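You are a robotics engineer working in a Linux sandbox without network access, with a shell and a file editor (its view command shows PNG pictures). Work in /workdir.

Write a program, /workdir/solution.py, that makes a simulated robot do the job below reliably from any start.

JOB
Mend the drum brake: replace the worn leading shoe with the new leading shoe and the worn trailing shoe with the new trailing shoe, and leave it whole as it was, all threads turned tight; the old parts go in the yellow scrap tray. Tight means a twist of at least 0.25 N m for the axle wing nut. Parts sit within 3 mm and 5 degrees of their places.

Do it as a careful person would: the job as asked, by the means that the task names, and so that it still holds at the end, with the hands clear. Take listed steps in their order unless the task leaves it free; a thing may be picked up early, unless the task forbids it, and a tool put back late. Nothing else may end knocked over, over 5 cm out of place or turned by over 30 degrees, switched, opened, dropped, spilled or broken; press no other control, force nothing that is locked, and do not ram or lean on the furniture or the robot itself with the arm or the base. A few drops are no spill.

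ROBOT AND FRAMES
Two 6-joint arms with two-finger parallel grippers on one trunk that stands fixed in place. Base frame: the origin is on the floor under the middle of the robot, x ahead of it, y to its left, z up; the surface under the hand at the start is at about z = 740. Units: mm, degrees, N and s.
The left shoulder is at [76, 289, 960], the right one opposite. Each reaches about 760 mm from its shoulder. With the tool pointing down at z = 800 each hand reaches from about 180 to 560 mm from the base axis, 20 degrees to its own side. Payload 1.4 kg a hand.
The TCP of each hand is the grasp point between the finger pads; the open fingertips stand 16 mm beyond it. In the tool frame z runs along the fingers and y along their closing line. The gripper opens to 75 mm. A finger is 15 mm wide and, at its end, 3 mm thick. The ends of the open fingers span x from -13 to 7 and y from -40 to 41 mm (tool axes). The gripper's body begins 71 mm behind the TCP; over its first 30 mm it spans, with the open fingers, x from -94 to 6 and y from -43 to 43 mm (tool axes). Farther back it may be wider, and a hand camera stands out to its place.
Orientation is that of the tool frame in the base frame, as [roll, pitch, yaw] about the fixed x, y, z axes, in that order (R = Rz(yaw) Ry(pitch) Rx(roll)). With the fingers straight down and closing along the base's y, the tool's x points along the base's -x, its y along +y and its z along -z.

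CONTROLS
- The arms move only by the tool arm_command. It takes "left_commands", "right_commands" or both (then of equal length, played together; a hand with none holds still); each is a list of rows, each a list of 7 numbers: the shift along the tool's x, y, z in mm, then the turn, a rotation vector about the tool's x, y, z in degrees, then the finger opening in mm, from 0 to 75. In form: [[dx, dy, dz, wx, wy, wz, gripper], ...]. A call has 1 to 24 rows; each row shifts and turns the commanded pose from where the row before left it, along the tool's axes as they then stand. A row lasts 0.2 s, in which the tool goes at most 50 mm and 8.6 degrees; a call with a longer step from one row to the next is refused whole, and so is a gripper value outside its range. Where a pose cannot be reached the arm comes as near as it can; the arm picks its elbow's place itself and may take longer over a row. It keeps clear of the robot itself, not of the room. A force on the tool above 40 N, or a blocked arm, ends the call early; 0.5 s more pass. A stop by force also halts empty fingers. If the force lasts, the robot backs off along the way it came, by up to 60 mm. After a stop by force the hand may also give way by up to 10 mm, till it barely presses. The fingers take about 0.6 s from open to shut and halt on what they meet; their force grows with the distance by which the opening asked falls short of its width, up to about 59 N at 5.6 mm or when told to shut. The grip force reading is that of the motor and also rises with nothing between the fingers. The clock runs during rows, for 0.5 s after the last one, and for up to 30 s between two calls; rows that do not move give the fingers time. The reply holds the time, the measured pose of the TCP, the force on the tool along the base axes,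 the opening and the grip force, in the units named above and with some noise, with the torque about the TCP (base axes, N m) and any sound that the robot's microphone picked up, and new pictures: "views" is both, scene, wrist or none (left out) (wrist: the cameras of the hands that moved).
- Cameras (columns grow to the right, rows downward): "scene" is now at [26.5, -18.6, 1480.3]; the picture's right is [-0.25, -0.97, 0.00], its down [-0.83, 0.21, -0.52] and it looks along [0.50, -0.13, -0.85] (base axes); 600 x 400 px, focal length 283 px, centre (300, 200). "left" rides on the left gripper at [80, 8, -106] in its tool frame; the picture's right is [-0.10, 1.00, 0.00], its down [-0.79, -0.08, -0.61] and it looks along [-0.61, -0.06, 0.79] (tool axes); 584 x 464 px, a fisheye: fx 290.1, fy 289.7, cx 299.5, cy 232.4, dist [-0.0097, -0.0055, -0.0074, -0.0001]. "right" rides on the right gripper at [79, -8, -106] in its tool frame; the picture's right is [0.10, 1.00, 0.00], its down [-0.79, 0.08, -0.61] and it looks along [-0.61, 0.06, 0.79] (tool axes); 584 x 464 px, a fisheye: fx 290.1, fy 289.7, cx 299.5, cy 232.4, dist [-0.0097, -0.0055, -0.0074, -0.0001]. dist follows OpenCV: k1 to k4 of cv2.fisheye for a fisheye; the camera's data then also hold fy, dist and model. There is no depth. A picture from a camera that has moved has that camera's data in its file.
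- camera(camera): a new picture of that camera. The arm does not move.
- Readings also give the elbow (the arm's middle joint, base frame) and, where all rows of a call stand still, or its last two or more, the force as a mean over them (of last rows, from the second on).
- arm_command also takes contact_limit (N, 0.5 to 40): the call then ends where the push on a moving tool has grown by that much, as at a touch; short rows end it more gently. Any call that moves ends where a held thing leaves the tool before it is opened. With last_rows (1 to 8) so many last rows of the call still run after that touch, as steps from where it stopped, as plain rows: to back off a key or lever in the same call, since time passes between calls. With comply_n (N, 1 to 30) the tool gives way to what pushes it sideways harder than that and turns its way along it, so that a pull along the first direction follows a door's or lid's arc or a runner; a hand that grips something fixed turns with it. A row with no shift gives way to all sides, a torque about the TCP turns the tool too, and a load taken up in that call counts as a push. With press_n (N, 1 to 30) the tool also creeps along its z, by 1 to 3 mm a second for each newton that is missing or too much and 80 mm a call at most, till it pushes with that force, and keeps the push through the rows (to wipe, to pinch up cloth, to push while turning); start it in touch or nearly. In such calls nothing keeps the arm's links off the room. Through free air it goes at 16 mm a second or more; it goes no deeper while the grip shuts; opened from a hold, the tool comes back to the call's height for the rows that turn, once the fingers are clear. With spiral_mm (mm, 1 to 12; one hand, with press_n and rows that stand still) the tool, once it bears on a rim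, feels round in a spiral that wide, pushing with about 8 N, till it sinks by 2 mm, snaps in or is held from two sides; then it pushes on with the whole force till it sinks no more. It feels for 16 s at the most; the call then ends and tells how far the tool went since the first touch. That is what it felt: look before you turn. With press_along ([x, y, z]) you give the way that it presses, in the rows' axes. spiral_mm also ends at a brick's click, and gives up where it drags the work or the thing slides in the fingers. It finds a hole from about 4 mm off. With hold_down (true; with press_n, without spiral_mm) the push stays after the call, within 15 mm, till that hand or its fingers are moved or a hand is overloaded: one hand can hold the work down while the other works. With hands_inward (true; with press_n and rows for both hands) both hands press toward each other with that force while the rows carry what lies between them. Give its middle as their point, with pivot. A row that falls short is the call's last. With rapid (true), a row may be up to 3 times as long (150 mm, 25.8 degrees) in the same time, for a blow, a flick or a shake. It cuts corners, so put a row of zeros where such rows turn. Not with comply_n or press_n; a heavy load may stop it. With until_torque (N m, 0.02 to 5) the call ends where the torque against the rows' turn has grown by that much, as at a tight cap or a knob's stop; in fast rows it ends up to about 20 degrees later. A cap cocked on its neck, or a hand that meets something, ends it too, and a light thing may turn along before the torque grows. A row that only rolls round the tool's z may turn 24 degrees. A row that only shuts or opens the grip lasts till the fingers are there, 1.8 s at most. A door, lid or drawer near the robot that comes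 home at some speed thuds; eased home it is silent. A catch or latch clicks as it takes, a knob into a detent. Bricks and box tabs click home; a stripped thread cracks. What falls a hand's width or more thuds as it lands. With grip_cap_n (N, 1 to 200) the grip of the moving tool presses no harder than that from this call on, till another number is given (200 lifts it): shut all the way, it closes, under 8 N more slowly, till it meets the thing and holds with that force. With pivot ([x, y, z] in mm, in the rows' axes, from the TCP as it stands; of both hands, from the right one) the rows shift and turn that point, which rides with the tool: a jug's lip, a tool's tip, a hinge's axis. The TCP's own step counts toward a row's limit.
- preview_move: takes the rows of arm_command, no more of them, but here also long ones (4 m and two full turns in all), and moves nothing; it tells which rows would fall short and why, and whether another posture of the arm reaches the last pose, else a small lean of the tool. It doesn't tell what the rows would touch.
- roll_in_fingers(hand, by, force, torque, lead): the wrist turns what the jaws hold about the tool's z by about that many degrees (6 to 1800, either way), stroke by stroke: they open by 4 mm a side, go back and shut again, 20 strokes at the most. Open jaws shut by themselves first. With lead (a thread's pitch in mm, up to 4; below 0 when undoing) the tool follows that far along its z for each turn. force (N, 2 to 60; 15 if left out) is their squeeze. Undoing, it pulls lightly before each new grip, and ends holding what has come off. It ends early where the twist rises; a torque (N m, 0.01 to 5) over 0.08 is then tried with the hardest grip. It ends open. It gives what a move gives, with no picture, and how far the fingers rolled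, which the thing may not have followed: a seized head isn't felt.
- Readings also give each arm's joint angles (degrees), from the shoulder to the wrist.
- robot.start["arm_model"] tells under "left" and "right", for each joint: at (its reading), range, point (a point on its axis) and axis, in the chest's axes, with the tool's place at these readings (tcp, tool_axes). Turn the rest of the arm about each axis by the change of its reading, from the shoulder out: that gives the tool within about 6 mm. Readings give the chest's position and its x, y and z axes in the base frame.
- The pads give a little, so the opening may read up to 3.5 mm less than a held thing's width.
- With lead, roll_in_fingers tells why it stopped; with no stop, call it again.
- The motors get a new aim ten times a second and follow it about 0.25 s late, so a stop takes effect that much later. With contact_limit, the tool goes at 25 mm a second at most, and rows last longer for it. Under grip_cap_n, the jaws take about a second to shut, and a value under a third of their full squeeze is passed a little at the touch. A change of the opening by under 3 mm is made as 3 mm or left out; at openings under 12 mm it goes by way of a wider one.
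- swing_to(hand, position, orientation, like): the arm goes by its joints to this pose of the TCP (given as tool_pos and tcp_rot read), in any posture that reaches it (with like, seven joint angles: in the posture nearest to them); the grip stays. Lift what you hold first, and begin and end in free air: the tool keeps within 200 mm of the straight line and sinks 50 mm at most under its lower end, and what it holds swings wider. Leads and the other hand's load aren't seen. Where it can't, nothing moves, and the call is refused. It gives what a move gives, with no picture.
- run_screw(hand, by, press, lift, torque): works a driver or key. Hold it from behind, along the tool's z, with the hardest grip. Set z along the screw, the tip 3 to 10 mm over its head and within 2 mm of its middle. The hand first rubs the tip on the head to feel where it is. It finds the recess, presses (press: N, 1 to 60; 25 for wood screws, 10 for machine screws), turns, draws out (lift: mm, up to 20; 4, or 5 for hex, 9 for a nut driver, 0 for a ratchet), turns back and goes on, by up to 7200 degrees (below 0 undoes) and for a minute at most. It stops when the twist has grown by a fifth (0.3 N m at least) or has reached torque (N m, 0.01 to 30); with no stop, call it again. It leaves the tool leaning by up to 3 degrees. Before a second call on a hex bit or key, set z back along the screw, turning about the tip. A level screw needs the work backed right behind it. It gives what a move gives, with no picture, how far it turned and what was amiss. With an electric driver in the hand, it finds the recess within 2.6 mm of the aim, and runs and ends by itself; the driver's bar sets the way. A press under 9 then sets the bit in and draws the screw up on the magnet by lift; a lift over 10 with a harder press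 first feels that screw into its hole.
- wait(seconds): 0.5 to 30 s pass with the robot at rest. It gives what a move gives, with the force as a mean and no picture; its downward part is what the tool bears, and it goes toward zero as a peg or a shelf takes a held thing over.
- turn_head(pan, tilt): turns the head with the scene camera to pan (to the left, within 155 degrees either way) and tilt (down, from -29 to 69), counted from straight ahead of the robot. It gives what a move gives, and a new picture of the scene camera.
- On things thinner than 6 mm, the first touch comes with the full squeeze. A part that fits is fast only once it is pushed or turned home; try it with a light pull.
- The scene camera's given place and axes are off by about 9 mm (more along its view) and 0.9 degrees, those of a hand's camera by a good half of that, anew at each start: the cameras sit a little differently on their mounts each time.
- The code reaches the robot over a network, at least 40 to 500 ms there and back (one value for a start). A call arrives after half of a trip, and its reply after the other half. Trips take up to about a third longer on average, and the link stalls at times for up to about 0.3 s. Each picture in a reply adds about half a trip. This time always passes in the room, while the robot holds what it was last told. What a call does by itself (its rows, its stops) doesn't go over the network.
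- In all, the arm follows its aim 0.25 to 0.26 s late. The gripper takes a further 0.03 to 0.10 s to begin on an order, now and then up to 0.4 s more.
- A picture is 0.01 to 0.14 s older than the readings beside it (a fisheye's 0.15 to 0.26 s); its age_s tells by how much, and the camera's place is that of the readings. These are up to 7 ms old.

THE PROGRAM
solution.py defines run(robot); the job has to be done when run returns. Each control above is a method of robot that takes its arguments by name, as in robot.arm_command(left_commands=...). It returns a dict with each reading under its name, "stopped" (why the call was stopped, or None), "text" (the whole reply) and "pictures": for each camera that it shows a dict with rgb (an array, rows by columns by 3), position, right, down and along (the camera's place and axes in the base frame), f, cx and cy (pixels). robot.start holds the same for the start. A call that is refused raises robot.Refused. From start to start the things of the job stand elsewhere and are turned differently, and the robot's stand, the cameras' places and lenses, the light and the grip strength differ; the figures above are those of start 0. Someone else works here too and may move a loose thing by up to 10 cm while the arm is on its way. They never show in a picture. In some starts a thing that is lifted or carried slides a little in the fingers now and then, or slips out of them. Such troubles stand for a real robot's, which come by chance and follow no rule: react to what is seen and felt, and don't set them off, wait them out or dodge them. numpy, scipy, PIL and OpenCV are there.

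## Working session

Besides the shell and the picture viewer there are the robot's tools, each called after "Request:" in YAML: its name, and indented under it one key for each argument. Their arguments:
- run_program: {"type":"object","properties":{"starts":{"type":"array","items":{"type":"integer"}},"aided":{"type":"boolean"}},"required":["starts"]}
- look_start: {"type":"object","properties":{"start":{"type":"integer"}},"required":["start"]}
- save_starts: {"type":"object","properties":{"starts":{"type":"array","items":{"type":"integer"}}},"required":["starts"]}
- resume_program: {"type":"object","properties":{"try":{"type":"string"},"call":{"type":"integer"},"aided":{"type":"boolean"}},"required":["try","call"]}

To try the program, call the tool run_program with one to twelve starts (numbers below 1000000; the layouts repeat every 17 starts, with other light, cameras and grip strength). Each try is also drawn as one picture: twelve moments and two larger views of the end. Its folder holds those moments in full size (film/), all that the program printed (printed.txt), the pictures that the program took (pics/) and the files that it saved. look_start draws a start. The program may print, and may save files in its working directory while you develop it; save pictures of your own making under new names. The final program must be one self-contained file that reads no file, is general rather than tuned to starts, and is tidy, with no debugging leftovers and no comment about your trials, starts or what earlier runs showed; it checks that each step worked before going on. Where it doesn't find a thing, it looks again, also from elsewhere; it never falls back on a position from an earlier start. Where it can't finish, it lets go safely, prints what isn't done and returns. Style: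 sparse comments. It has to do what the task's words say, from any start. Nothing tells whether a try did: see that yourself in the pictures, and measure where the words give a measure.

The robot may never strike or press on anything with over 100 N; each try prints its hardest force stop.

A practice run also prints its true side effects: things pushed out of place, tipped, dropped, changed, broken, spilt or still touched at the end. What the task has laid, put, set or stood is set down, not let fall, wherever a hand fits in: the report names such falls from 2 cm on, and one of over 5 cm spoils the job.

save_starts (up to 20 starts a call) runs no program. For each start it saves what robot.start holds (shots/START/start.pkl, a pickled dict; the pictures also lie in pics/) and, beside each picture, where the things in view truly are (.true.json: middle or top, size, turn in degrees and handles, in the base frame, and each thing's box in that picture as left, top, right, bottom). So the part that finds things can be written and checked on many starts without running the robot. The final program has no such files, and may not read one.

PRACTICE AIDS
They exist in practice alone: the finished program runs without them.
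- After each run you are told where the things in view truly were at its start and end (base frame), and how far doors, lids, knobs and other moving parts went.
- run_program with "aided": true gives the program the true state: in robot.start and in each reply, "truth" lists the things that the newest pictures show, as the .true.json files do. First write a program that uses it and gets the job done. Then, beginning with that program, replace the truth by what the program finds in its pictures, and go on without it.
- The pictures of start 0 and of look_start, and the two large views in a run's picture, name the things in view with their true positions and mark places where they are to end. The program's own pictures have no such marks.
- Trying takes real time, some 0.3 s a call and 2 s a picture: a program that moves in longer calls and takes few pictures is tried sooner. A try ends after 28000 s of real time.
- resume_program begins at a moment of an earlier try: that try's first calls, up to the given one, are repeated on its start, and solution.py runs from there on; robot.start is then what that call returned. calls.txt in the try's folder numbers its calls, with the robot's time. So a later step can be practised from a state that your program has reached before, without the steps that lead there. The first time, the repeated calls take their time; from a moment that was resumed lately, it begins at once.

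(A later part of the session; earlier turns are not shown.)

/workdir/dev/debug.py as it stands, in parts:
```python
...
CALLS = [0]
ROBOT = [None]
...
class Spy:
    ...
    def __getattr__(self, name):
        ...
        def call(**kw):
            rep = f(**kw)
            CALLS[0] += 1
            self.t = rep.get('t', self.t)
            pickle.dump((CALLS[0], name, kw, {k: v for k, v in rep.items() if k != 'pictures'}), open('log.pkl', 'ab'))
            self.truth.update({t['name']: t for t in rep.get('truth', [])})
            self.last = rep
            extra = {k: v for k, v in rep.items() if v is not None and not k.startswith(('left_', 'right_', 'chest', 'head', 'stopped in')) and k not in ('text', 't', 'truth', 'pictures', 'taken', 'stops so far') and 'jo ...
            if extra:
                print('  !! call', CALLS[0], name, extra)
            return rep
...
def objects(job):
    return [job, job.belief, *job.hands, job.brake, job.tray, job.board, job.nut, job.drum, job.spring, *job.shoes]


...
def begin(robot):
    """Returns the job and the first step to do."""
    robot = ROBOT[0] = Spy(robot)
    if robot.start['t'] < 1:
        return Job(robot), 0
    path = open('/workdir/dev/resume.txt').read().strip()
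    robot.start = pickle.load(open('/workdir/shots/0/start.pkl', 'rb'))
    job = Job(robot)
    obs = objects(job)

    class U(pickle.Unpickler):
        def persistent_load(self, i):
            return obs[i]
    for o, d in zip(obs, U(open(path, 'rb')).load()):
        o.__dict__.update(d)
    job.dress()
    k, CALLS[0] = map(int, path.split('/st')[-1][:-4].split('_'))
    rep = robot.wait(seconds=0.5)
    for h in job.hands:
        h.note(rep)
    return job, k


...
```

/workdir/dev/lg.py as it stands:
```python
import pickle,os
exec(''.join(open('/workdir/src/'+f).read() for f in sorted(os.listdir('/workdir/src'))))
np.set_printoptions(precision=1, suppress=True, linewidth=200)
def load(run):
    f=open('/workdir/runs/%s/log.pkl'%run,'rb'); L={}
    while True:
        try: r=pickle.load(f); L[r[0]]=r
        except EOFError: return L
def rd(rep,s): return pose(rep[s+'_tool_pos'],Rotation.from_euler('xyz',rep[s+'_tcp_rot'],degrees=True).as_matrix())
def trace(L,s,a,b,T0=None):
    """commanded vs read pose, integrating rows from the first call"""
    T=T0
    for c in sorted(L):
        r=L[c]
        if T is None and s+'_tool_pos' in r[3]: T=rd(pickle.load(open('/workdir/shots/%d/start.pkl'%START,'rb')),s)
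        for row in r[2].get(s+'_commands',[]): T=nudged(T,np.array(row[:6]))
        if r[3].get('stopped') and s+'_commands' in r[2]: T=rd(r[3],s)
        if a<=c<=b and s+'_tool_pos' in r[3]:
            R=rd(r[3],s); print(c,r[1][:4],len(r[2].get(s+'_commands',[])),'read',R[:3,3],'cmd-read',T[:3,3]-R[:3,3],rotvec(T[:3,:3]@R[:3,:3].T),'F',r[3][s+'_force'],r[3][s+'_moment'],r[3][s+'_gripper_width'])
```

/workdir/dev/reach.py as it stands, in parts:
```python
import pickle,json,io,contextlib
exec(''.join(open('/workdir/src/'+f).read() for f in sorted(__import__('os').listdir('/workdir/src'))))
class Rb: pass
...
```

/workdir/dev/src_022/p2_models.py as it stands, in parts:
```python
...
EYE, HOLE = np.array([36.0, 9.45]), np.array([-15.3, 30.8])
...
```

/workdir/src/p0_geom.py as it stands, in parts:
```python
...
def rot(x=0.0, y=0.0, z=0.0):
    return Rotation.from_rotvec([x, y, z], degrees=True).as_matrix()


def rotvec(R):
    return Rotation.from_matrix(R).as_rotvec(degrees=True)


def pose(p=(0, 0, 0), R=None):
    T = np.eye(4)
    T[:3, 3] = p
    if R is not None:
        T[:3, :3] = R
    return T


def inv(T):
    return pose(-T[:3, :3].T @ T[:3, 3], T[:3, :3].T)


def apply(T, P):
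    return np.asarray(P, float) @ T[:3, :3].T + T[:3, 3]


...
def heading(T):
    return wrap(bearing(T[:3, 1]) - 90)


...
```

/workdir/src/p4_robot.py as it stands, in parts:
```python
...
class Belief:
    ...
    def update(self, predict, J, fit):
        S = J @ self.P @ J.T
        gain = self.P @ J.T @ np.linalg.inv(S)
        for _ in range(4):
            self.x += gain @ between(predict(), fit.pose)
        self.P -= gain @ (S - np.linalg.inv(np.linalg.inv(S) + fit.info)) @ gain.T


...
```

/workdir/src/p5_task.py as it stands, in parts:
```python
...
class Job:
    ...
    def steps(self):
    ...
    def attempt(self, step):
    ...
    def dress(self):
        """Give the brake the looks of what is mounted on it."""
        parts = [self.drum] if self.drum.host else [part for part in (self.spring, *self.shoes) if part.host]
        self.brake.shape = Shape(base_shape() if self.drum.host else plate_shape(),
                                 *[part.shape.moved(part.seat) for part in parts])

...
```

View /tmp/a.png

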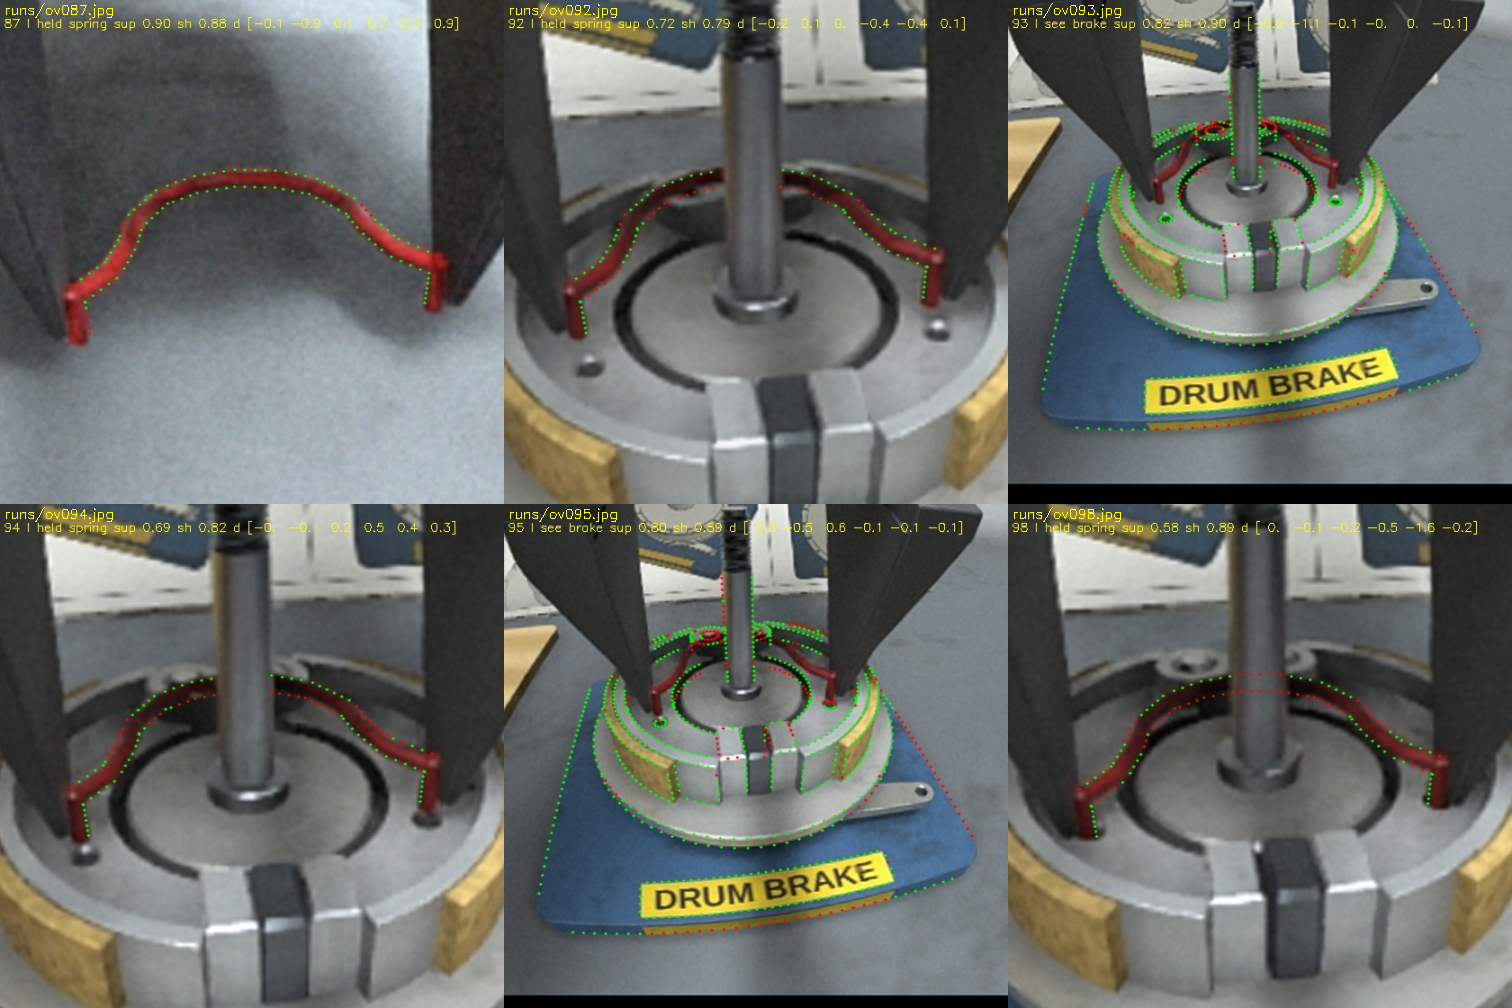

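```bash
cd /workdir && cp -r src dev/src_027 && cat runs/027_start104/pics/410_left.json | head -c 900; echo; sed -n 405,412p runs/027_start104/calls.txt; ls runs/027_start104/st*; python3 - <<'E'
exec(open('/workdir/dev/lg.py').read())
L=load('027_start104')
print([c for c in L if L[c][1] in('camera','turn_head')][55:75])
print(sorted(f for f in os.listdir('runs/027_start104/pics') if f.endswith('png'))[:12])
print([ (c,L[c][1]) for c in L if L[c][1] in('camera','turn_head')][:10])
print(L[410][3].keys())
print([t for t in L[410][3]['truth'] if 'spring' in t['name']])
E
```

```text
{"position": [445.6, 167.7, 999.9], "right": [0.4937, 0.8691, 0.0311], "down": [0.4081, -0.2631, 0.8742], "along": [0.7679, -0.4189, -0.4846], "f": 290.1, "cx": 299.5, "cy": 232.4, "fy": 289.7, "dist": [-0.0097, -0.0055, -0.0074, -0.0001], "model": "fisheye", "age_s": 0.238}
405 886.3 s arm_command
406 888.0 s arm_command
407 889.7 s arm_command
408 891.4 s arm_command
409 892.8 s wait
410 893.2 s camera
411 896.2 s arm_command
412 898.2 s arm_command
runs/027_start104/st01_22.pkl
runs/027_start104/st02_177.pkl
runs/027_start104/st03_201.pkl
runs/027_start104/st04_224.pkl
runs/027_start104/st05_254.pkl
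runs/027_start104/st06_300.pkl
runs/027_start104/st07_334.pkl
runs/027_start104/st08_382.pkl
[344, 347, 350, 360, 363, 367, 370, 382, 385, 388, 395, 398, 403, 410, 424, 438, 448, 451, 454, 460]
['000_left.png', '000_right.png', '000_scene.png', '004_scene.png', '008_right.png', '012_right.png', '017_left.png', '021_left.png', '025_left.png', '029_left.png', '033_left.png', '038_left.png']
[(3, 'turn_head'), (6, 'camera'), (9, 'camera'), (13, 'camera'), (16, 'camera'), (19, 'camera'), (22, 'camera'), (25, 'camera'), (29, 'camera'), (31, 'camera')]
dict_keys(['stopped', 'text', 'taken', 'truth'])
[{'name': 'red horseshoe spring', 'centre': [537.0, 70.0, 797.0], 'size': [65.0, 40.0, 11.0], 'yaw': -87.0, 'tilt': 2, 'foot_top_z': [791.0, 804.0]}]
```

```bash
cd /workdir && cat > dev/rp.py <<'E'
"""Offline replay: exec this with SRC set; replay(run, state_file, hooks) reruns the program on logged replies."""
import pickle, os, json, glob, sys
SRC = globals().get('SRC', '/workdir/src')
exec(''.join(open(f).read() for f in sorted(glob.glob(SRC + '/p*.py'))))
exec(open('/workdir/dev/debug.py').read())
from PIL import Image
os.makedirs('/tmp/rp', exist_ok=True)
def load(run):
    f=open('/workdir/runs/%s/log.pkl'%run,'rb'); L={}
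    while True:
        try: r=pickle.load(f); L[r[0]]=r
        except EOFError: return L
def loadpic(p):
    d=json.load(open(p[:-4]+'.json')); d['rgb']=np.array(Image.open(p).convert('RGB')); return d
class End(Exception): pass
class Replay:
    class Refused(Exception): pass
    def __init__(self, run, call):
        self.L, self.c = load(run), call
        files=sorted(glob.glob('/workdir/runs/%s/pics/*.png'%run), key=lambda f:int(os.path.basename(f).split('_')[0]))
        files=[f for f in files if not os.path.basename(f).startswith('000')]
        self.files=dict(zip([c for c in self.L if self.L[c][1] in('camera','turn_head')], files))
        self.start=pickle.load(open('/workdir/shots/0/start.pkl','rb'))
    def __getattr__(self, name):
        def call(**kw):
            self.c+=1; CALLS[0]=self.c
            if self.c not in self.L: raise End()
            _,n,k,rep=self.L[self.c]
            if n!=name: raise End('diverged at %d'%self.c)
            rep=dict(rep)
            if self.c in self.files: rep['pictures']={kw.get('camera','scene'):loadpic(self.files[self.c])}
            return rep
        return call
def restore(run, k):
    path=glob.glob('/workdir/runs/%s/st%02d_*.pkl'%(run,k))[0]
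    call=int(path[:-4].split('_')[-1])
    robot=Replay(run,call); robot.t=0; ROBOT[0]=robot; CALLS[0]=call
    job=Job(robot); obs=objects(job)
    class U(pickle.Unpickler):
        def persistent_load(self,i): return obs[i]
    for o,d in zip(obs,U(open(path,'rb')).load()): o.__dict__.update(d)
    job.dress(); os.chdir('/tmp/rp')
    return job
E
cat > /tmp/e1.py <<'E'
SRC='/workdir/dev/src_027'
exec(open('/workdir/dev/rp.py').read())
_report=lambda *a,**k:None
for run in sys.argv[1:]:
    job=restore(run,8); print('==',run)
    def holes():
        return np.array([apply(job.new[s].seat,[HOLE[0],HOLE[1]*s,2.4]) for s in(-1,1)])
    print('holes',holes().round(2).tolist())
    def note(*a):
        h=job.near
        if a[0] in('touch','spiral','home','slide'):
            T=inv(job.brake.pose)@h.pose@h.in_hand
            pegs=np.array([apply(T,[HOLE[0],HOLE[1]*s,-10]) for s in(-1,1)])
            tips=np.array([apply(inv(job.brake.pose)@h.pose,[6.1,32*s,16]) for s in(-1,1)])
            print(a[0].ljust(7),CALLS[0],'pegs-holes',(pegs-holes()).round(1).tolist(),'tipz',(tips[:,2]-holes()[:,2]).round(1))
    try: job.attempt(job.fit_spring)
    except (End,Trouble) as e: print(repr(e))
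E
python3 /tmp/e1.py 026_start1 026_start4 027_start102 027_start105 027_start107 027_start111 > /tmp/o1.txt 2>&1 &
python3 /tmp/e1.py 027_start104 2>&1 | head -40; wait; cat /tmp/o1.txt
```

```text
== 027_start104
holes [[-15.18, -30.74, 47.35], [-15.51, 30.74, 47.54]]
slide   403 pegs-holes [[-1.5, -0.1, 12.3], [0.1, -0.0, 10.4]] tipz [14.9 13.6]
touch   414 pegs-holes [[0.0, 0.1, 1.4], [0.3, 0.2, 1.1]] tipz [3.8 4.7]
spiral  415 pegs-holes [[0.8, -0.3, 1.4], [0.9, -0.2, 1.1]] tipz [3.9 4.6]
spiral  416 pegs-holes [[-1.9, 0.0, -0.1], [-1.6, 0.1, -0.6]] tipz [2.4 3. ]
touch   432 pegs-holes [[-0.2, 0.3, 0.4], [0.1, 0.5, 0.2]] tipz [2.9 3.2]
spiral  433 pegs-holes [[-1.3, 0.6, -1.6], [-1.1, 0.7, -1.6]] tipz [0.8 1.4]
spiral  434 pegs-holes [[-2.0, 0.5, -1.6], [-1.5, 0.6, -1.9]] tipz [0.9 1.1]
touch   444 pegs-holes [[-1.3, 1.2, 0.3], [-0.9, 1.4, 0.2]] tipz [2.7 2.8]
spiral  445 pegs-holes [[-0.9, 0.7, -1.3], [-0.5, 0.9, -1.1]] tipz [1.1 1.5]
spiral  446 pegs-holes [[-2.3, 1.4, -0.6], [-1.7, 1.5, -1.0]] tipz [1.9 1.6]
slide   454 pegs-holes [[0.8, 0.8, 16.3], [0.5, 0.9, 17.3]] tipz [19.1 20.5]
touch   466 pegs-holes [[0.6, -0.1, 0.7], [0.9, 0.0, 0.3]] tipz [2.9 3.4]
spiral  467 pegs-holes [[-1.2, -0.2, -0.9], [-0.7, -0.1, -0.6]] tipz [1.3 2.5]
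spiral  468 pegs-holes [[-2.1, 0.0, -1.2], [-1.5, 0.2, -1.4]] tipz [1.  1.7]
touch   475 pegs-holes [[0.3, -0.1, 0.9], [0.9, 0.0, 0.7]] tipz [2.4 3.8]
spiral  476 pegs-holes [[-1.1, 0.8, -0.3], [-0.7, 0.9, -0.1]] tipz [1.2 3. ]
spiral  477 pegs-holes [[-2.3, -0.3, -0.8], [-1.7, -0.2, -1.1]] tipz [0.7 2. ]
touch   483 pegs-holes [[1.3, 0.3, 1.0], [1.6, 0.4, 0.7]] tipz [2.6 4. ]
spiral  484 pegs-holes [[-0.7, 0.8, -0.7], [-0.2, 0.9, -0.6]] tipz [0.8 2.7]
spiral  485 pegs-holes [[-1.6, 1.0, -0.4], [-1.1, 1.1, -0.6]] tipz [1.2 2.7]
slide   494 pegs-holes [[0.1, 1.5, 14.3], [0.2, 1.6, 15.5]] tipz [15.9 18.5]
touch   508 pegs-holes [[-0.2, 0.1, 0.9], [0.0, 0.2, 0.7]] tipz [2.  3.6]
spiral  509 pegs-holes [[-1.6, 0.7, -0.3], [-1.3, 0.8, -0.3]] tipz [0.9 2.7]
spiral  510 pegs-holes [[-1.9, 0.0, -0.5], [-1.3, 0.1, -0.7]] tipz [0.7 2.2]
touch   519 pegs-holes [[0.7, 0.7, 0.9], [0.9, 0.8, 0.6]] tipz [2.1 3.4]
spiral  520 pegs-holes [[-0.4, 0.7, -0.1], [0.0, 0.8, 0.0]] tipz [1.  2.7]
spiral  521 pegs-holes [[-1.4, 1.4, -0.0], [-1.2, 1.5, -0.1]] tipz [1.1 2.6]
touch   533 pegs-holes [[-1.2, 0.2, 0.2], [-0.9, 0.3, 0.0]] tipz [1.  2.9]
spiral  534 pegs-holes [[-1.1, 0.3, 0.4], [-0.6, 0.4, 0.1]] tipz [1.2 3. ]
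spiral  535 pegs-holes [[-1.8, 0.2, 0.3], [-1.0, 0.3, -0.2]] tipz [1.1 2.7]
slide   543 pegs-holes [[0.4, 0.1, 16.4], [1.5, 0.2, 16.8]] tipz [17.8 20. ]
touch   555 pegs-holes [[-0.6, 0.2, 0.8], [-0.3, 0.3, 0.6]] tipz [1.6 3.3]
spiral  556 pegs-holes [[-1.4, 0.1, 0.2], [-1.1, 0.2, -0.2]] tipz [0.9 2.5]
spiral  557 pegs-holes [[-2.1, 1.2, 0.1], [-2.0, 1.4, -0.2]] tipz [0.9 2.4]
touch   567 pegs-holes [[-0.5, 1.1, 0.4], [-0.4, 1.2, 0.1]] tipz [1.2 2.8]
spiral  568 pegs-holes [[-0.0, 0.6, 0.5], [0.2, 0.7, 0.4]] tipz [1.3 3.1]
spiral  569 pegs-holes [[-0.8, 1.4, 0.9], [-0.5, 1.5, 0.6]] tipz [1.7 3.3]
touch   578 pegs-holes [[-0.7, 0.1, 1.0], [-0.5, 0.2, 0.6]] tipz [1.4 3.4]
== 026_start1
holes [[-15.27, -30.64, 47.49], [-15.32, 30.74, 47.51]]
slide   405 pegs-holes [[1.2, 1.1, 13.0], [0.2, 1.4, 13.1]] tipz [18.2 18.7]
touch   417 pegs-holes [[0.4, -1.4, 1.2], [0.3, -1.2, 1.1]] tipz [6.4 6.8]
spiral  418 pegs-holes [[1.0, -1.6, 1.2], [1.1, -1.4, 1.2]] tipz [6.4 7. ]
spiral  419 pegs-holes [[0.8, -1.6, 1.0], [1.0, -1.4, 0.6]] tipz [6.3 6.3]
touch   428 pegs-holes [[-1.9, 0.0, -3.6], [-1.7, 0.3, -3.4]] tipz [1.8 2.4]
home    430 pegs-holes [[-0.5, 0.2, -4.0], [-0.4, 0.4, -3.9]] tipz [1.3 1.9]
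== 026_start4
holes [[-15.55, -30.76, 47.4], [-15.53, 30.83, 47.61]]
slide   424 pegs-holes [[-0.7, -1.0, 16.8], [1.8, -1.0, 14.7]] tipz [23.3 21.5]
touch   433 pegs-holes [[0.6, 0.6, 1.8], [0.3, 0.6, 1.6]] tipz [7.2 7.9]
spiral  434 pegs-holes [[0.4, 1.0, 1.9], [0.1, 1.0, 1.8]] tipz [7.4 8.2]
spiral  435 pegs-holes [[4.1, 1.9, 1.9], [3.9, 2.0, 1.6]] tipz [7.3 7.9]
touch   445 pegs-holes [[1.3, 0.4, 2.3], [1.4, 0.4, 2.1]] tipz [7.2 8.2]
spiral  446 pegs-holes [[0.1, 0.3, 1.6], [-0.0, 0.3, 1.6]] tipz [6.5 7.7]
spiral  447 pegs-holes [[2.8, 2.5, 1.6], [2.7, 2.5, 1.7]] tipz [6.5 7.7]
touch   460 pegs-holes [[0.2, -0.8, 1.6], [0.2, -0.8, 1.4]] tipz [6.5 7.2]
spiral  461 pegs-holes [[0.2, -0.2, 1.6], [0.2, -0.2, 1.4]] tipz [6.5 7.1]
spiral  462 pegs-holes [[2.3, 1.5, 2.0], [2.4, 1.5, 1.7]] tipz [6.8 7.4]
slide   470 pegs-holes [[-0.9, 0.3, 17.0], [0.9, 0.2, 14.1]] tipz [23.5 20.9]
touch   482 pegs-holes [[-0.9, -0.2, 0.1], [-1.1, -0.2, -0.1]] tipz [5.1 6.2]
spiral  483 pegs-holes [[-2.0, 0.2, -3.6], [-2.5, 0.2, -4.1]] tipz [1.4 2.3]
home    485 pegs-holes [[-1.1, -0.0, -4.1], [-1.2, -0.0, -4.4]] tipz [0.9 2. ]
== 027_start102
holes [[-15.31, -30.79, 47.42], [-15.3, 30.73, 47.55]]
slide   414 pegs-holes [[-0.8, 0.9, 15.7], [-1.8, 1.0, 16.4]] tipz [20.2 21.1]
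touch   424 pegs-holes [[0.5, 0.1, 1.9], [0.6, 0.2, 1.6]] tipz [5.6 5.6]
spiral  425 pegs-holes [[0.8, 0.7, 1.6], [0.9, 0.8, 1.5]] tipz [5.3 5.5]
spiral  426 pegs-holes [[-1.9, 0.2, -1.8], [-1.8, 0.3, -2.4]] tipz [1.9 1.6]
home    428 pegs-holes [[-1.6, -0.1, -2.4], [-1.5, 0.0, -2.9]] tipz [1.4 1.1]
== 027_start105
holes [[-15.36, -30.54, 47.74], [-15.61, 31.04, 48.12]]
slide   381 pegs-holes [[-0.9, -3.6, 14.1], [1.7, -3.6, 12.8]] tipz [19.2 17.5]
touch   389 pegs-holes [[-0.3, -0.1, 1.2], [0.0, -0.1, 0.7]] tipz [5.7 5.1]
spiral  390 pegs-holes [[-0.7, -0.1, 1.3], [-0.5, -0.1, 0.9]] tipz [5.8 5.2]
spiral  391 pegs-holes [[2.2, 2.0, 1.4], [2.3, 2.1, 1.0]] tipz [5.9 5.3]
touch   409 pegs-holes [[0.3, -0.1, 0.9], [0.5, -0.0, 0.6]] tipz [5.5 4.9]
spiral  410 pegs-holes [[0.5, 0.4, 1.0], [0.8, 0.4, 0.6]] tipz [5.6 4.9]
spiral  411 pegs-holes [[3.2, 1.9, 1.0], [3.7, 1.9, 0.7]] tipz [5.6 5. ]
touch   423 pegs-holes [[0.0, -0.4, 1.5], [0.3, -0.3, 1.1]] tipz [5.8 5.2]
spiral  424 pegs-holes [[-0.4, -0.1, 1.4], [-0.5, -0.1, 1.0]] tipz [5.8 5.1]
spiral  425 pegs-holes [[2.4, 1.2, 1.1], [2.7, 1.2, 0.8]] tipz [5.5 4.9]
slide   433 pegs-holes [[0.0, -0.2, 15.3], [1.8, -0.2, 14.5]] tipz [20.4 18.8]
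touch   444 pegs-holes [[0.8, -0.2, 1.0], [1.1, -0.2, 0.6]] tipz [5.3 4.4]
spiral  445 pegs-holes [[0.2, 0.7, 1.0], [0.5, 0.7, 1.0]] tipz [5.3 4.7]
spiral  446 pegs-holes [[2.5, 0.8, 0.9], [3.0, 0.8, 0.6]] tipz [5.3 4.4]
touch   453 pegs-holes [[0.5, -0.9, 0.8], [0.8, -0.9, 0.4]] tipz [5.  4.1]
spiral  454 pegs-holes [[-0.4, -0.5, 1.1], [-0.3, -0.5, 0.8]] tipz [5.4 4.4]
spiral  455 pegs-holes [[1.8, 0.4, 1.0], [2.0, 0.4, 0.7]] tipz [5.2 4.3]
touch   464 pegs-holes [[-1.6, -0.2, -0.8], [-1.1, -0.2, -1.0]] tipz [3.3 2.7]
spiral  465 pegs-holes [[-2.3, -0.0, -2.7], [-2.1, -0.0, -3.1]] tipz [1.4 0.6]
home    467 pegs-holes [[-1.5, -0.2, -3.4], [-1.3, -0.1, -3.6]] tipz [0.7 0.1]
== 027_start107
holes [[-15.08, -30.8, 47.41], [-15.37, 30.8, 47.61]]
slide   379 pegs-holes [[-0.6, 0.1, 14.4], [-0.5, 0.1, 14.6]] tipz [19.4 19.3]
touch   391 pegs-holes [[1.1, -0.4, 1.6], [1.3, -0.4, 1.3]] tipz [6.  5.6]
spiral  392 pegs-holes [[-2.5, -0.4, -2.7], [-2.3, -0.4, -2.4]] tipz [1.8 2. ]
home    394 pegs-holes [[-1.9, -0.8, -3.0], [-1.7, -0.8, -3.0]] tipz [1.4 1.3]
== 027_start111
holes [[-15.06, -31.05, 47.03], [-15.39, 30.8, 47.66]]
slide   443 pegs-holes [[0.6, 1.4, 15.0], [0.5, 1.2, 14.7]] tipz [20.6 20.2]
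touch   452 pegs-holes [[0.2, -1.1, 2.1], [0.6, -1.4, 1.2]] tipz [7.  6.1]
spiral  453 pegs-holes [[0.7, -0.4, 1.8], [1.3, -0.6, 1.1]] tipz [6.7 6. ]
spiral  454 pegs-holes [[-0.9, -0.1, 2.0], [-0.5, -0.3, 1.2]] tipz [6.9 6.1]
touch   461 pegs-holes [[0.4, -0.9, 2.1], [0.8, -1.1, 1.3]] tipz [6.6 6.2]
spiral  462 pegs-holes [[1.3, -1.0, 2.0], [1.7, -1.3, 1.4]] tipz [6.5 6.3]
spiral  463 pegs-holes [[-2.4, 0.7, -2.0], [-2.1, 0.5, -2.5]] tipz [2.5 2.5]
home    465 pegs-holes [[-1.9, -0.8, -1.7], [-1.3, -1.1, -2.3]] tipz [2.7 2.7]
```

```bash
cd /workdir && cat > /tmp/e2.py <<'E'
SRC='/workdir/dev/src_027'
exec(open('/workdir/dev/rp.py').read())
_report=lambda *a,**k:None
print_=print
for k in map(int,sys.argv[1].split(',')):
  for run in sys.argv[2:]:
    if not glob.glob('/workdir/runs/%s/st%02d_*.pkl'%(run,k)): continue
    job=restore(run,k); out=[]
    def note(*a):
        h=job.active
        if a[0] in('touch','spiral','home'):
            p=h.held
            side={5:-1,7:1}.get(k,0)
            pt=np.r_[EYE*[1,side],0] if side else np.zeros(3)
            T=inv(job.brake.pose)@h.pose@h.in_hand
            d=apply(T,pt)-apply(p.home,pt)
            Hd=heading(inv(job.brake.pose)@h.pose)
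            tl=rot(z=-Hd)@rotvec(T[:3,:3]@p.home[:3,:3].T)
            out.append('%s %s tilt %s'%(a[0][:2],(rot(z=-Hd)@d).round(1),tl[:2].round(1)))
    try: job.attempt(job.steps()[k][1])
    except (End,Trouble) as e: out.append(repr(e))
    print(k,run,job.active.side,' | '.join(out),flush=True)
E
R="026_start1 026_start4 027_start102 027_start104 027_start105 027_start107 027_start109 027_start111"
python3 /tmp/e2.py 10,9 $R > /tmp/o1.txt 2>&1 &
python3 /tmp/e2.py 5,7 $R > /tmp/o2.txt 2>&1; wait; cat /tmp/o1.txt /tmp/o2.txt | sed 's/  */ /g'
```

```text
10 026_start1 left to [0.1 1.2 8.2] tilt [0.2 0. ] | sp [ 0.4 0.1 -0.1] tilt [0.3 0.2] | ho [ 1. 1. -0.5] tilt [-0. -0.2]
10 026_start4 right to [-0.6 0.9 3.2] tilt [0.3 0.1] | ho [ 0.7 1.8 -0.5] tilt [0.3 0. ]
10 027_start102 right to [-1.7 1.1 8.4] tilt [0. 0.2] | sp [-1.8 1.1 8.8] tilt [0. 0.1] | sp [0.8 0.1 0.2] tilt [0.1 0.1] | ho [ 1.1 0.3 -1.6] tilt [-0.1 -0.3]
10 027_start105 right to [-1. 0.6 5. ] tilt [0.2 0.2] | ho [-0.1 0.6 -1. ] tilt [ 0.3 -0. ]
10 027_start107 left to [ 0.1 -0.3 8.8] tilt [0.1 0. ] | sp [-0.1 -0.3 8.9] tilt [-0.1 0. ] | sp [-0.9 -1.6 8.4] tilt [-0.4 0.1] | to [-2.6 0.5 8.3] tilt [0.4 0.5] | sp [-1.5 0.6 8.3] tilt [ 0.7 -0.1] | sp [-2.4 -0.3 8.3] tilt [0.2 0.2] | to [-2.7 1.3 4.9] tilt [0.3 0.6] | ho [-1.6 -0.5 4. ] tilt [-0. 0.1] | Trouble(Mishap('the left hand is held up'))
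10 027_start111 left to [-0.8 0.6 9.8] tilt [-0.1 0.1] | sp [1.3 0.5 1.3] tilt [0.2 0.1] | ho [1. 0.1 0.4] tilt [ 0. -0.1]
9 026_start1 left to [-2.7 -0.6 61.6] tilt [-0. 0.8] | ho [-2.6 -0.5 -1.4] tilt [-0.1 0.6]
9 026_start4 right to [-2.8 -0.6 62.5] tilt [0.1 0.6] | ho [ 0.1 0.7 -1.2] tilt [0.2 0.2]
9 027_start102 right to [-1.3 -0. 57.2] tilt [0.1 0.8] | ho [-1.1 0.2 -1.8] tilt [0. 0.2]
9 027_start105 right to [-3.8 0.3 63.8] tilt [0.2 0.7] | ho [ 0.7 2.1 -1.9] tilt [ 0.4 -0.3]
9 027_start107 left to [-2.2 0.1 61.3] tilt [-0.1 0.6] | ho [-1.8 -1.1 -1.1] tilt [-0. 0.2]
9 027_start111 left to [-1.9 -0.1 61.1] tilt [-0. 0.9] | ho [-1.6 0.1 -2.2] tilt [0.2 0.7]
5 026_start1 left to [-0.9 -0.6 12.3] tilt [-0. 0.2] | ho [-0.9 -0.7 -0.6] tilt [-0. 0.2]
5 026_start4 left to [-0.7 0.2 12.3] tilt [0.2 0.3] | ho [-2. 0.1 -1.9] tilt [-0. 0.5]
5 027_start102 left to [-0.5 -0.1 7.4] tilt [0.2 0.4] | ho [-0.5 -0.5 -0.5] tilt [0.1 0.4]
5 027_start104 left to [-0.7 -0.8 13. ] tilt [0.2 0.4] | ho [-0.8 -1.2 -0.8] tilt [0.1 0.2]
5 027_start105 left to [-0.4 -0. 8.6] tilt [0.2 0.3] | ho [ 0. -1. -0.7] tilt [-0.1 0. ]
5 027_start107 left to [-0.5 0.3 11.8] tilt [0.1 0.1] | ho [-0.1 -0.4 -0.3] tilt [0.1 0.1]
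5 027_start109 left to [-1.6 -0.6 10. ] tilt [0.3 0.5] | ho [-0.8 0. -0.2] tilt [0. 0.1]
5 027_start111 left to [ 0.3 0.3 14.5] tilt [0.1 0.1] | ho [ 0.5 0.9 -0.7] tilt [ 0. -0.1]
7 026_start1 left to [-0.9 -0.5 14. ] tilt [0.2 0.6] | ho [-0.7 0.1 -0.2] tilt [0.2 0.3]
7 026_start4 left to [-1.2 -0.5 11. ] tilt [-0. 0.4] | ho [-0.9 -0.3 -1. ] tilt [-0.2 0.2]
7 027_start102 left to [0.2 0.5 4.7] tilt [0. 0.7] | ho [-2.2 -0.7 1.9] tilt [0. 0.3]
7 027_start104 left to [-1. 0.5 10.9] tilt [0.1 0.4] | ho [-0.4 0.2 -0.4] tilt [0.1 0.2]
7 027_start105 left to [-1.1 -0.1 8.4] tilt [0.1 0.4] | ho [-0.8 -0.1 0. ] tilt [0.1 0.1]
7 027_start107 left to [-1.1 -0.5 13.6] tilt [-0.1 0.5] | ho [-0.5 -0.1 0.1] tilt [0.1 0.2]
7 027_start109 left to [-0.9 0.2 9.9] tilt [0. 0.3] | ho [-0.7 0.4 -1.1] tilt [0.1 0.2]
7 027_start111 left to [-0.9 0.5 14.4] tilt [0.2 0.2] | ho [-0.7 -0. 0. ] tilt [0.2 0.2]
```

```bash
cd /workdir && python3 - <<'E'
exec(open('/workdir/dev/lg.py').read())
START=0
for run,a,b in (('027_start107',526,545),('027_start111',150,200)):
    L=load(run); print(run)
    for c in range(a,b+1):
        _,n,k,r=L[c]
        if 'left_tool_pos' in r:
            rows=k.get('left_commands',[])
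            print(c,n[:4],len(rows),r['t'],r['left_tool_pos'],r['left_tcp_rot'],r['left_force'],r['left_moment'],r['left_gripper_width'],np.sum(rows,0)[:6] if rows else '', [x for x in r if 'reach' in x or 'short' in x or 'heard' in x])
E
sed -n '/STEP 1 /,/STEP 2/p' runs/027_start111/printed.txt | tail -n 32 | cut -c1-140
```

```text
027_start107
526 arm_ 12 1089.7 [422.0, 71.6, 892.6] [-179.5, 19.4, 94.4] [0.6, -0.1, 0.1] [0.04, 0.0, 0.0] 45.3 [-12.2  11.6  12.1  12.7 -12.4  53.2] []
527 wait 0 1091.0 [422.0, 71.7, 892.6] [-179.5, 19.4, 94.4] [1.0, -0.8, 0.0] [0.01, 0.0, 0.03] 45.3  []
529 arm_ 9 1094.4 [423.9, 69.7, 816.1] [179.6, 19.4, 95.0] [-4.0, 1.8, 16.6] [0.1, -0.35, 0.07] 44.9 [ 35.9   3.8 107.   -0.7   0.7  -0.5] []
530 arm_ 5 1096.3 [423.9, 69.4, 815.1] [179.6, 19.5, 95.3] [-7.5, 3.6, 20.8] [0.12, -0.41, 0.1] 44.5 [ 4.8 -0.2 11.2  0.2  0.2  0.1] []
531 arm_ 5 1098.1 [423.9, 69.7, 814.9] [179.5, 19.5, 95.1] [-8.9, 4.3, 22.3] [0.11, -0.47, 0.14] 44.5 [ 4.3 -2.4  4.3  0.5  0.5  0. ] []
532 arm_ 5 1099.9 [423.9, 69.8, 814.7] [179.3, 19.8, 94.9] [-8.7, 1.8, 23.9] [0.17, -0.49, 0.12] 44.5 [ 2.5 -1.8  0.9  0.3  0.3  0.1] []
533 arm_ 5 1101.8 [423.8, 69.9, 814.6] [179.1, 19.8, 94.5] [-7.9, 3.1, 23.7] [0.11, -0.5, 0.1] 44.5 [ 1.7 -1.   0.5  0.1  0.2  0.1] []
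534 arm_ 5 1103.6 [423.8, 69.8, 814.6] [179.1, 19.8, 94.5] [-8.7, 4.0, 24.3] [0.07, -0.5, 0.1] 44.5 [ 1.3 -0.6  0.3  0.1  0.2 -0. ] []
535 arm_ 5 1105.5 [423.8, 69.8, 814.6] [179.1, 19.9, 94.5] [-7.9, 3.4, 24.8] [0.09, -0.51, 0.08] 44.5 [ 1.3 -0.5  0.2  0.   0.2 -0. ] []
536 arm_ 1 1106.5 [423.8, 69.8, 814.6] [179.1, 19.9, 94.5] [-7.8, 2.8, 24.6] [0.09, -0.5, 0.12] 44.5 [0. 0. 0. 0. 0. 0.] []
537 arm_ 8 1108.9 [418.8, 77.1, 871.4] [-179.2, 17.7, 94.4] [-1.3, 0.7, -0.6] [-0.03, -0.01, 0.04] 45.3 [ -37.     1.  -104.7    0.     0.     0. ] []
538 arm_ 1 1109.9 [418.8, 77.1, 871.5] [-179.2, 17.7, 94.4] [-1.0, 0.3, -0.1] [0.02, 0.01, -0.03] 45.3 [0. 0. 0. 0. 0. 0.] []
539 arm_ 5 1111.8 [419.5, 77.7, 870.9] [-179.1, 17.5, 94.3] [-1.2, 1.3, 0.4] [0.0, 0.01, 0.02] 45.3 [-0.1  0.1 -0.2 -0.  -0.   0. ] []
540 arm_ 1 1112.8 [419.5, 77.6, 871.0] [-179.1, 17.5, 94.3] [0.3, -0.5, 0.2] [0.01, 0.06, 0.0] 45.3 [0. 0. 0. 0. 0. 0.] []
541 arm_ 5 1114.6 [419.5, 76.9, 870.9] [-179.2, 17.4, 94.3] [-0.4, 0.8, 0.1] [-0.06, 0.0, 0.0] 45.3 [-0.1  0.2 -0.2 -0.  -0.   0. ] []
542 arm_ 1 1115.7 [419.5, 77.0, 870.9] [-179.2, 17.4, 94.3] [-0.7, -1.0, -0.4] [-0.02, 0.01, 0.0] 45.3 [0. 0. 0. 0. 0. 0.] []
543 arm_ 5 1117.5 [419.3, 78.0, 869.4] [-179.2, 17.3, 94.4] [0.8, 0.6, 0.3] [-0.02, 0.04, -0.01] 45.3 [-0.1  0.1 -0.2  0.  -0.   0. ] []
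544 arm_ 1 1118.6 [419.3, 78.1, 869.4] [-179.2, 17.3, 94.4] [0.5, 0.3, -0.3] [0.01, 0.05, 0.06] 45.3 [0. 0. 0. 0. 0. 0.] []
545 arm_ 16 1122.6 [342.1, 298.4, 980.4] [178.2, -1.5, -178.8] [0.8, -0.4, 0.2] [-0.01, -0.03, -0.01] 45.3 [ 175.9   76.6 -142.2  -12.8   15.8  -86.6] []
027_start111
150 arm_ 1 331.8 [501.3, 12.8, 849.2] [179.0, 20.5, -164.5] [-2.9, 2.1, -1.6] [-0.07, -0.02, -0.04] 70.1 [0. 0. 0. 0. 0. 0.] []
151 arm_ 15 335.4 [506.7, 23.4, 854.1] [-178.2, 20.0, 106.7] [0.2, 0.3, 0.6] [0.04, -0.03, -0.02] 70.1 [ 0.5  7.5 -0.5 34.5  1.7 83.6] []
152 arm_ 7 337.5 [506.7, 24.4, 851.0] [-177.8, 19.8, 106.6] [-3.9, 1.7, -0.3] [0.02, -0.02, 0.0] 70.1 [ 0.1 -0.1 -0.2  0.1 -0.1 -0. ] []
153 arm_ 8 339.8 [505.2, 22.4, 854.4] [-177.8, 20.2, 106.6] [-2.3, 0.3, -0.5] [-0.01, 0.01, 0.03] 70.1 [-0.3 -0.3 -0.5  0.  -0.1 -0.1] []
154 arm_ 7 341.9 [505.6, 23.3, 850.8] [-177.7, 20.1, 106.9] [1.0, -1.4, -0.2] [0.01, 0.0, 0.0] 70.1 [ 0.7  0.3  0.1 -0.   0.1 -0.1] []
155 arm_ 8 344.2 [506.8, 24.1, 852.6] [-177.7, 20.0, 106.8] [-0.6, 0.5, -0.4] [0.01, 0.0, 0.03] 70.1 [ 0.3  0.1 -0.3 -0.   0.   0. ] []
156 arm_ 7 346.2 [506.1, 24.0, 851.7] [-177.8, 20.0, 106.8] [-0.7, -0.8, -0.7] [0.0, -0.01, 0.0] 70.1 [-0.1 -0.2 -0.2 -0.  -0.  -0. ] []
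157 arm_ 8 348.5 [505.9, 24.7, 850.4] [-177.6, 20.1, 106.9] [1.1, -1.0, -0.2] [0.02, -0.02, -0.01] 70.1 [ 0.2 -0.3 -0.   0.   0.  -0. ] []
158 arm_ 1 349.8 [509.6, 24.6, 854.1] [-179.1, 20.5, 106.6] [-0.1, 0.2, 1.1] [0.05, 0.11, 0.0] 17.7 [0. 0. 0. 0. 0. 0.] []
159 arm_ 17 353.9 [505.0, 10.9, 855.3] [-179.9, 21.2, -164.1] [1.2, -2.3, 1.2] [0.05, 0.1, -0.07] 17.7 [ -3.1  -6.5   1.  -34.6  -1.  -83.5] []
160 arm_ 10 356.6 [503.9, 10.1, 855.2] [179.9, 20.9, -164.3] [-1.0, 1.1, 0.0] [-0.13, -0.07, 0.0] 17.7 [ 6.8  0.5 -3.8  0.2  1.6  0.5] []
161 arm_ 4 358.0 [503.8, 10.2, 854.8] [-179.5, 21.6, -164.1] [0.4, -1.0, 4.1] [0.03, 0.02, 0.01] 17.7 [ 4.  -0.3 11.3 -0.  -0.   0. ] []
162 arm_ 1 359.5 [500.6, 12.8, 848.1] [179.5, 20.7, -164.5] [0.5, -0.2, 0.5] [0.01, -0.02, -0.02] 69.8 [0. 0. 0. 0. 0. 0.] []
163 arm_ 15 363.2 [507.3, 23.7, 854.4] [-178.2, 20.3, 106.6] [-0.4, -0.2, -0.2] [0.0, -0.02, 0.0] 69.8 [-10.2   7.3  -8.   34.4   0.2  83.4] []
164 arm_ 7 365.4 [506.7, 22.4, 853.3] [-178.0, 20.2, 106.3] [5.6, -3.5, 0.7] [-0.01, 0.11, -0.01] 69.8 [-0.1 -0.2 -0.1  0.1 -0.   0.1] []
165 arm_ 7 367.5 [505.0, 24.7, 848.3] [-177.6, 19.8, 106.5] [0.2, 0.5, 0.0] [0.0, 0.02, -0.02] 69.8 [ 0.3  0.1 -0.2  0.  -0.  -0. ] []
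166 arm_ 9 369.9 [506.1, 24.0, 851.8] [-177.8, 20.1, 106.4] [0.3, 0.6, -0.3] [0.02, -0.03, 0.0] 69.8 [ 0.1 -0.3 -0.3  0.  -0.   0. ] []
167 arm_ 8 372.2 [506.0, 24.7, 850.1] [-177.6, 20.0, 106.5] [1.6, -1.0, -0.3] [0.05, 0.0, 0.01] 69.8 [ 0.1 -0.2 -0.2 -0.   0.  -0. ] []
168 arm_ 8 374.5 [506.3, 24.5, 852.1] [-177.8, 19.9, 106.6] [-0.7, 0.8, 0.0] [0.04, -0.02, -0.03] 69.8 [ 0.1 -0.4 -0.2 -0.   0.   0. ] []
169 arm_ 8 376.8 [505.2, 23.8, 849.0] [-177.6, 20.0, 106.4] [1.0, -0.9, 0.1] [0.01, 0.0, 0.01] 69.8 [-0.  -0.3 -0.2  0.  -0.   0.1] []
170 arm_ 1 378.4 [508.9, 25.4, 851.0] [-178.8, 19.9, 106.2] [-0.4, 0.5, 0.4] [0.13, -0.04, -0.01] 46.2 [0. 0. 0. 0. 0. 0.] []
171 arm_ 17 382.5 [503.3, 10.8, 852.1] [-179.9, 20.7, -164.7] [-1.8, 0.8, 0.3] [-0.07, -0.02, -0.01] 46.2 [ -2.9  -6.6   1.  -34.8  -0.9 -83.9] []
172 arm_ 1 383.5 [502.7, 13.0, 853.2] [179.5, 20.7, -164.3] [-1.0, 0.0, -0.5] [-0.06, 0.02, 0.03] 70.1 [0. 0. 0. 0. 0. 0.] []
173 wait 0 384.7 [502.7, 13.0, 853.2] [179.5, 20.7, -164.3] [-1.0, 0.8, -0.4] [-0.07, 0.01, -0.02] 70.1  []
175 arm_ 14 389.2 [506.4, 22.3, 852.6] [-178.5, 20.4, 108.1] [-0.2, -0.2, 0.8] [0.02, 0.01, 0.02] 70.1 [ 0.2  6.9 -0.5 34.   1.4 82.2] []
176 arm_ 8 391.5 [506.5, 22.5, 852.9] [-178.2, 20.5, 108.2] [-0.4, 0.0, -0.2] [-0.01, 0.01, 0.0] 70.1 [ 0.3  0.1 -0.2  0.  -0.1  0. ] []
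177 arm_ 7 393.6 [505.5, 24.3, 849.0] [-177.9, 20.1, 108.1] [0.0, -0.4, -0.8] [0.02, 0.01, 0.04] 70.1 [ 0.3  0.1 -0.2 -0.   0.   0. ] []
178 arm_ 9 396.1 [505.9, 24.0, 849.0] [-178.0, 20.1, 108.3] [0.1, -0.1, -0.1] [-0.01, -0.06, 0.0] 70.1 [ 0.2 -0.3 -0.2 -0.   0.  -0.1] []
179 arm_ 8 398.4 [505.3, 23.9, 848.6] [-177.8, 20.0, 108.3] [0.4, 0.3, -0.9] [-0.04, -0.02, 0.02] 70.1 [ 0.1 -0.3 -0.2  0.  -0.   0. ] []
180 arm_ 9 400.8 [504.7, 24.3, 846.9] [-177.9, 19.9, 108.3] [1.3, -0.4, -0.2] [0.0, 0.0, 0.02] 70.1 [ 0.3 -0.2 -0.3 -0.   0.   0. ] []
181 arm_ 9 403.3 [506.0, 23.5, 851.4] [-177.8, 20.2, 108.2] [-1.6, 0.8, 1.2] [0.03, -0.04, -0.03] 70.1 [ 0.2 -0.3 -0.3  0.  -0.   0. ] []
182 arm_ 1 404.6 [509.1, 23.9, 854.0] [-178.9, 20.5, 108.0] [-1.2, 1.1, -0.4] [-0.09, -0.32, -0.01] 18.0 [0. 0. 0. 0. 0. 0.] []
183 arm_ 17 408.7 [504.9, 10.9, 855.1] [179.9, 21.4, -164.2] [-1.4, 0.9, 0.6] [-0.07, 0.01, -0.01] 17.7 [ -2.7  -6.5   0.9 -34.1  -0.7 -82.1] []
184 arm_ 10 411.5 [504.3, 10.5, 855.2] [-179.9, 21.5, -164.3] [2.3, -1.9, 1.4] [0.24, 0.18, 0.0] 17.7 [ 7.1  0.7 -2.9  0.1  1.4  0.6] []
185 arm_ 4 413.0 [503.9, 10.4, 854.4] [-179.5, 21.9, -164.1] [0.9, -0.8, 4.3] [0.09, 0.1, 0.01] 17.7 [ 4.  -0.3 11.3  0.   0.  -0. ] []
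186 arm_ 1 414.4 [498.0, 15.2, 845.2] [178.7, 20.9, -164.7] [-0.5, 1.7, 1.2] [-0.02, -0.02, 0.0] 70.4 [0. 0. 0. 0. 0. 0.] []
187 arm_ 16 418.3 [506.3, 22.8, 853.0] [-178.3, 20.5, 106.5] [-1.2, -0.8, -0.3] [0.01, -0.04, 0.0] 70.4 [-11.    7.1  -8.8  34.7   0.   83.2] []
188 arm_ 8 420.6 [506.5, 23.7, 852.0] [-178.0, 20.3, 106.4] [-3.2, 1.5, -0.7] [-0.02, -0.03, 0.0] 70.4 [ 0.2  0.1 -0.2  0.  -0.   0. ] []
189 arm_ 8 422.9 [506.3, 24.0, 850.2] [-178.0, 20.1, 106.5] [0.3, 0.2, 0.5] [-0.01, -0.03, 0.03] 70.4 [ 0.1 -0.2 -0.2 -0.   0.  -0. ] []
190 arm_ 8 425.2 [504.3, 24.1, 848.6] [-177.7, 20.1, 106.6] [1.1, -0.7, 0.0] [0.03, 0.01, -0.04] 70.4 [ 0.1 -0.3 -0.2  0.  -0.   0. ] []
191 arm_ 9 427.7 [505.8, 23.9, 851.2] [-178.0, 20.2, 106.4] [-0.2, -0.1, 0.4] [-0.03, 0.0, 0.0] 70.4 [ 0.3 -0.  -0.3 -0.   0.   0. ] []
192 arm_ 8 430.0 [505.4, 25.1, 849.3] [-177.7, 20.1, 106.6] [0.5, -0.1, 0.5] [0.01, -0.02, 0.03] 70.4 [ 0.1 -0.2 -0.2  0.  -0.  -0. ] []
193 arm_ 9 432.4 [504.8, 24.0, 848.3] [-177.9, 20.2, 106.5] [2.5, 0.4, 0.5] [-0.01, -0.01, 0.03] 70.4 [ 0.  -0.4 -0.2 -0.   0.   0. ] []
194 arm_ 1 433.3 [504.8, 24.0, 848.3] [-177.9, 20.2, 106.5] [1.3, 0.5, -0.2] [0.0, 0.04, 0.04] 70.4 [0. 0. 0. 0. 0. 0.] []
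195 arm_ 11 436.2 [503.7, 19.9, 877.8] [-179.9, 20.2, 150.5] [-0.6, 0.7, -0.6] [0.0, -0.04, -0.03] 70.4 [-12.8  -6.7 -24.2 -16.8  -1.  -41.5] []
196 wait 0 437.4 [503.7, 19.8, 877.8] [-179.9, 20.2, 150.5] [-0.7, 1.1, 0.0] [0.0, 0.0, 0.0] 70.4  []
198 arm_ 4 439.4 [510.7, 13.6, 892.0] [-179.9, 22.3, 150.8] [1.4, -0.9, 0.5] [0.02, 0.01, 0.01] 70.4 [-14.   -2.6 -12.1   0.1  -2.   -0.1] []
199 wait 0 440.7 [510.7, 13.6, 892.0] [-179.9, 22.3, 150.8] [0.8, -0.2, -0.6] [0.03, -0.01, 0.01] 70.4  []
    turn -76 90 46.8 -0.06 False 103.31 @111
   23 l see brake sup 0.86 sh 0.97 d [-0.  -0.2 -0.1 -0.1  0.1  0. ] at [520.6  22.   -0.1] [ 0.1 -0.1  3.3] @114
   24 l meas nut sup 0.67 sh 1.00 d [-0.1  0.1  0.   0.   0.1 -0.8] @114
    turn -77 91 18.0 -0.09 False 103.73 @117
    turn -76 90 46.5 -0.09 False 104.1 @127
    turn -75 90 17.7 -0.04 False 104.48 @137
   25 l see brake sup 0.71 sh 0.96 d [-0.   0.4 -0.   0.3 -0.2 -0. ] at [520.6  22.1  -0.1] [ 0.1 -0.1  3.3] @140
   26 l meas nut sup 0.72 sh 1.00 d [ 0.   0.   0.1 -0.2  0.4 -1.4] @140
    turn -77 92 46.2 -0.04 False 104.94 @149
    turn -75 90 17.7 -0.07 False 105.32 @159
    pull -0.1 @160
    turn -76 89 46.2 -0.01 False 105.69 @171
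   27 l see brake sup 0.69 sh 0.94 d [ 0.  -0.   0.   0.1 -0.   0. ] at [520.6  22.1  -0.1] [ 0.1 -0.1  3.3] @174
   28 l meas nut sup 0.66 sh 1.00 d [-0.1 -0.  -0.   0.1 -0.5  2.4] @174
    turn -74 88 17.7 -0.01 False 106.05 @183
    pull 0.1 @184
    MISHAP the left hand is held up @193
    lean 22 @194
   29 l see brake sup 0.78 sh 0.95 d [-2.  -1.7 -0.3  0.1  0.2 -0. ] at [520.7  22.   -0.1] [ 0.1 -0.1  3.2] @197
   30 l see brake sup 0.80 sh 0.85 d [-0.1 -0.5  0.1  0.  -0.   0. ] at [520.7  22.2  -0.1] [ 0.1 -0.1  3.1] @200
   31 l see brake sup 0.81 sh 0.84 d [-0.  -0.1  0.   0.  -0.   0. ] at [520.7  22.2  -0.1] [ 0.1 -0.1  3.1] @202
   32 l meas nut sup 0.78 sh 1.00 d [ 0.2  0.3 -0.2 -0.4  0.3 -4.9] @202
    turn -81 96 46.8 -0.01 False 106.29 @206
   33 l see brake sup 0.71 sh 0.94 d [ 0.4  0.4  0.2 -0.1 -0.1 -0.3] at [520.7  22.2  -0.1] [ 0.1 -0.1  3.1] @209
   34 l meas nut sup 0.72 sh 1.00 d [ 0.   0.   0.1 -0.1  0.2 -0.1] @209
    turn -75 90 17.7 -0.03 False 106.78 @213
    pull 9.8 @214
   35 l held nut sup 0.66 sh 0.84 d [ 0.2 -1.5 -0.5 -0.8  0.6  0.4] at [519.4  24.  126.7] [   0.5    1.7 -164.6] @217
    width 17.7 @217
   36 l held nut sup 0.70 sh 0.83 d [-0.2  0.3  0.   1.1  0.2  0.2] at [341.6 209.5  20.5] [  0.    1.4 162.6] @221
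   37 l see nut sup 0.79 sh 1.00 d [ 1.6  1.5 -4.7  0.9  0.4 -0.2] at [342.4 209.4  -1. ] [ -0.3   1.2 162.3] @227
STEP 2 take off the drum @227 t 491
```

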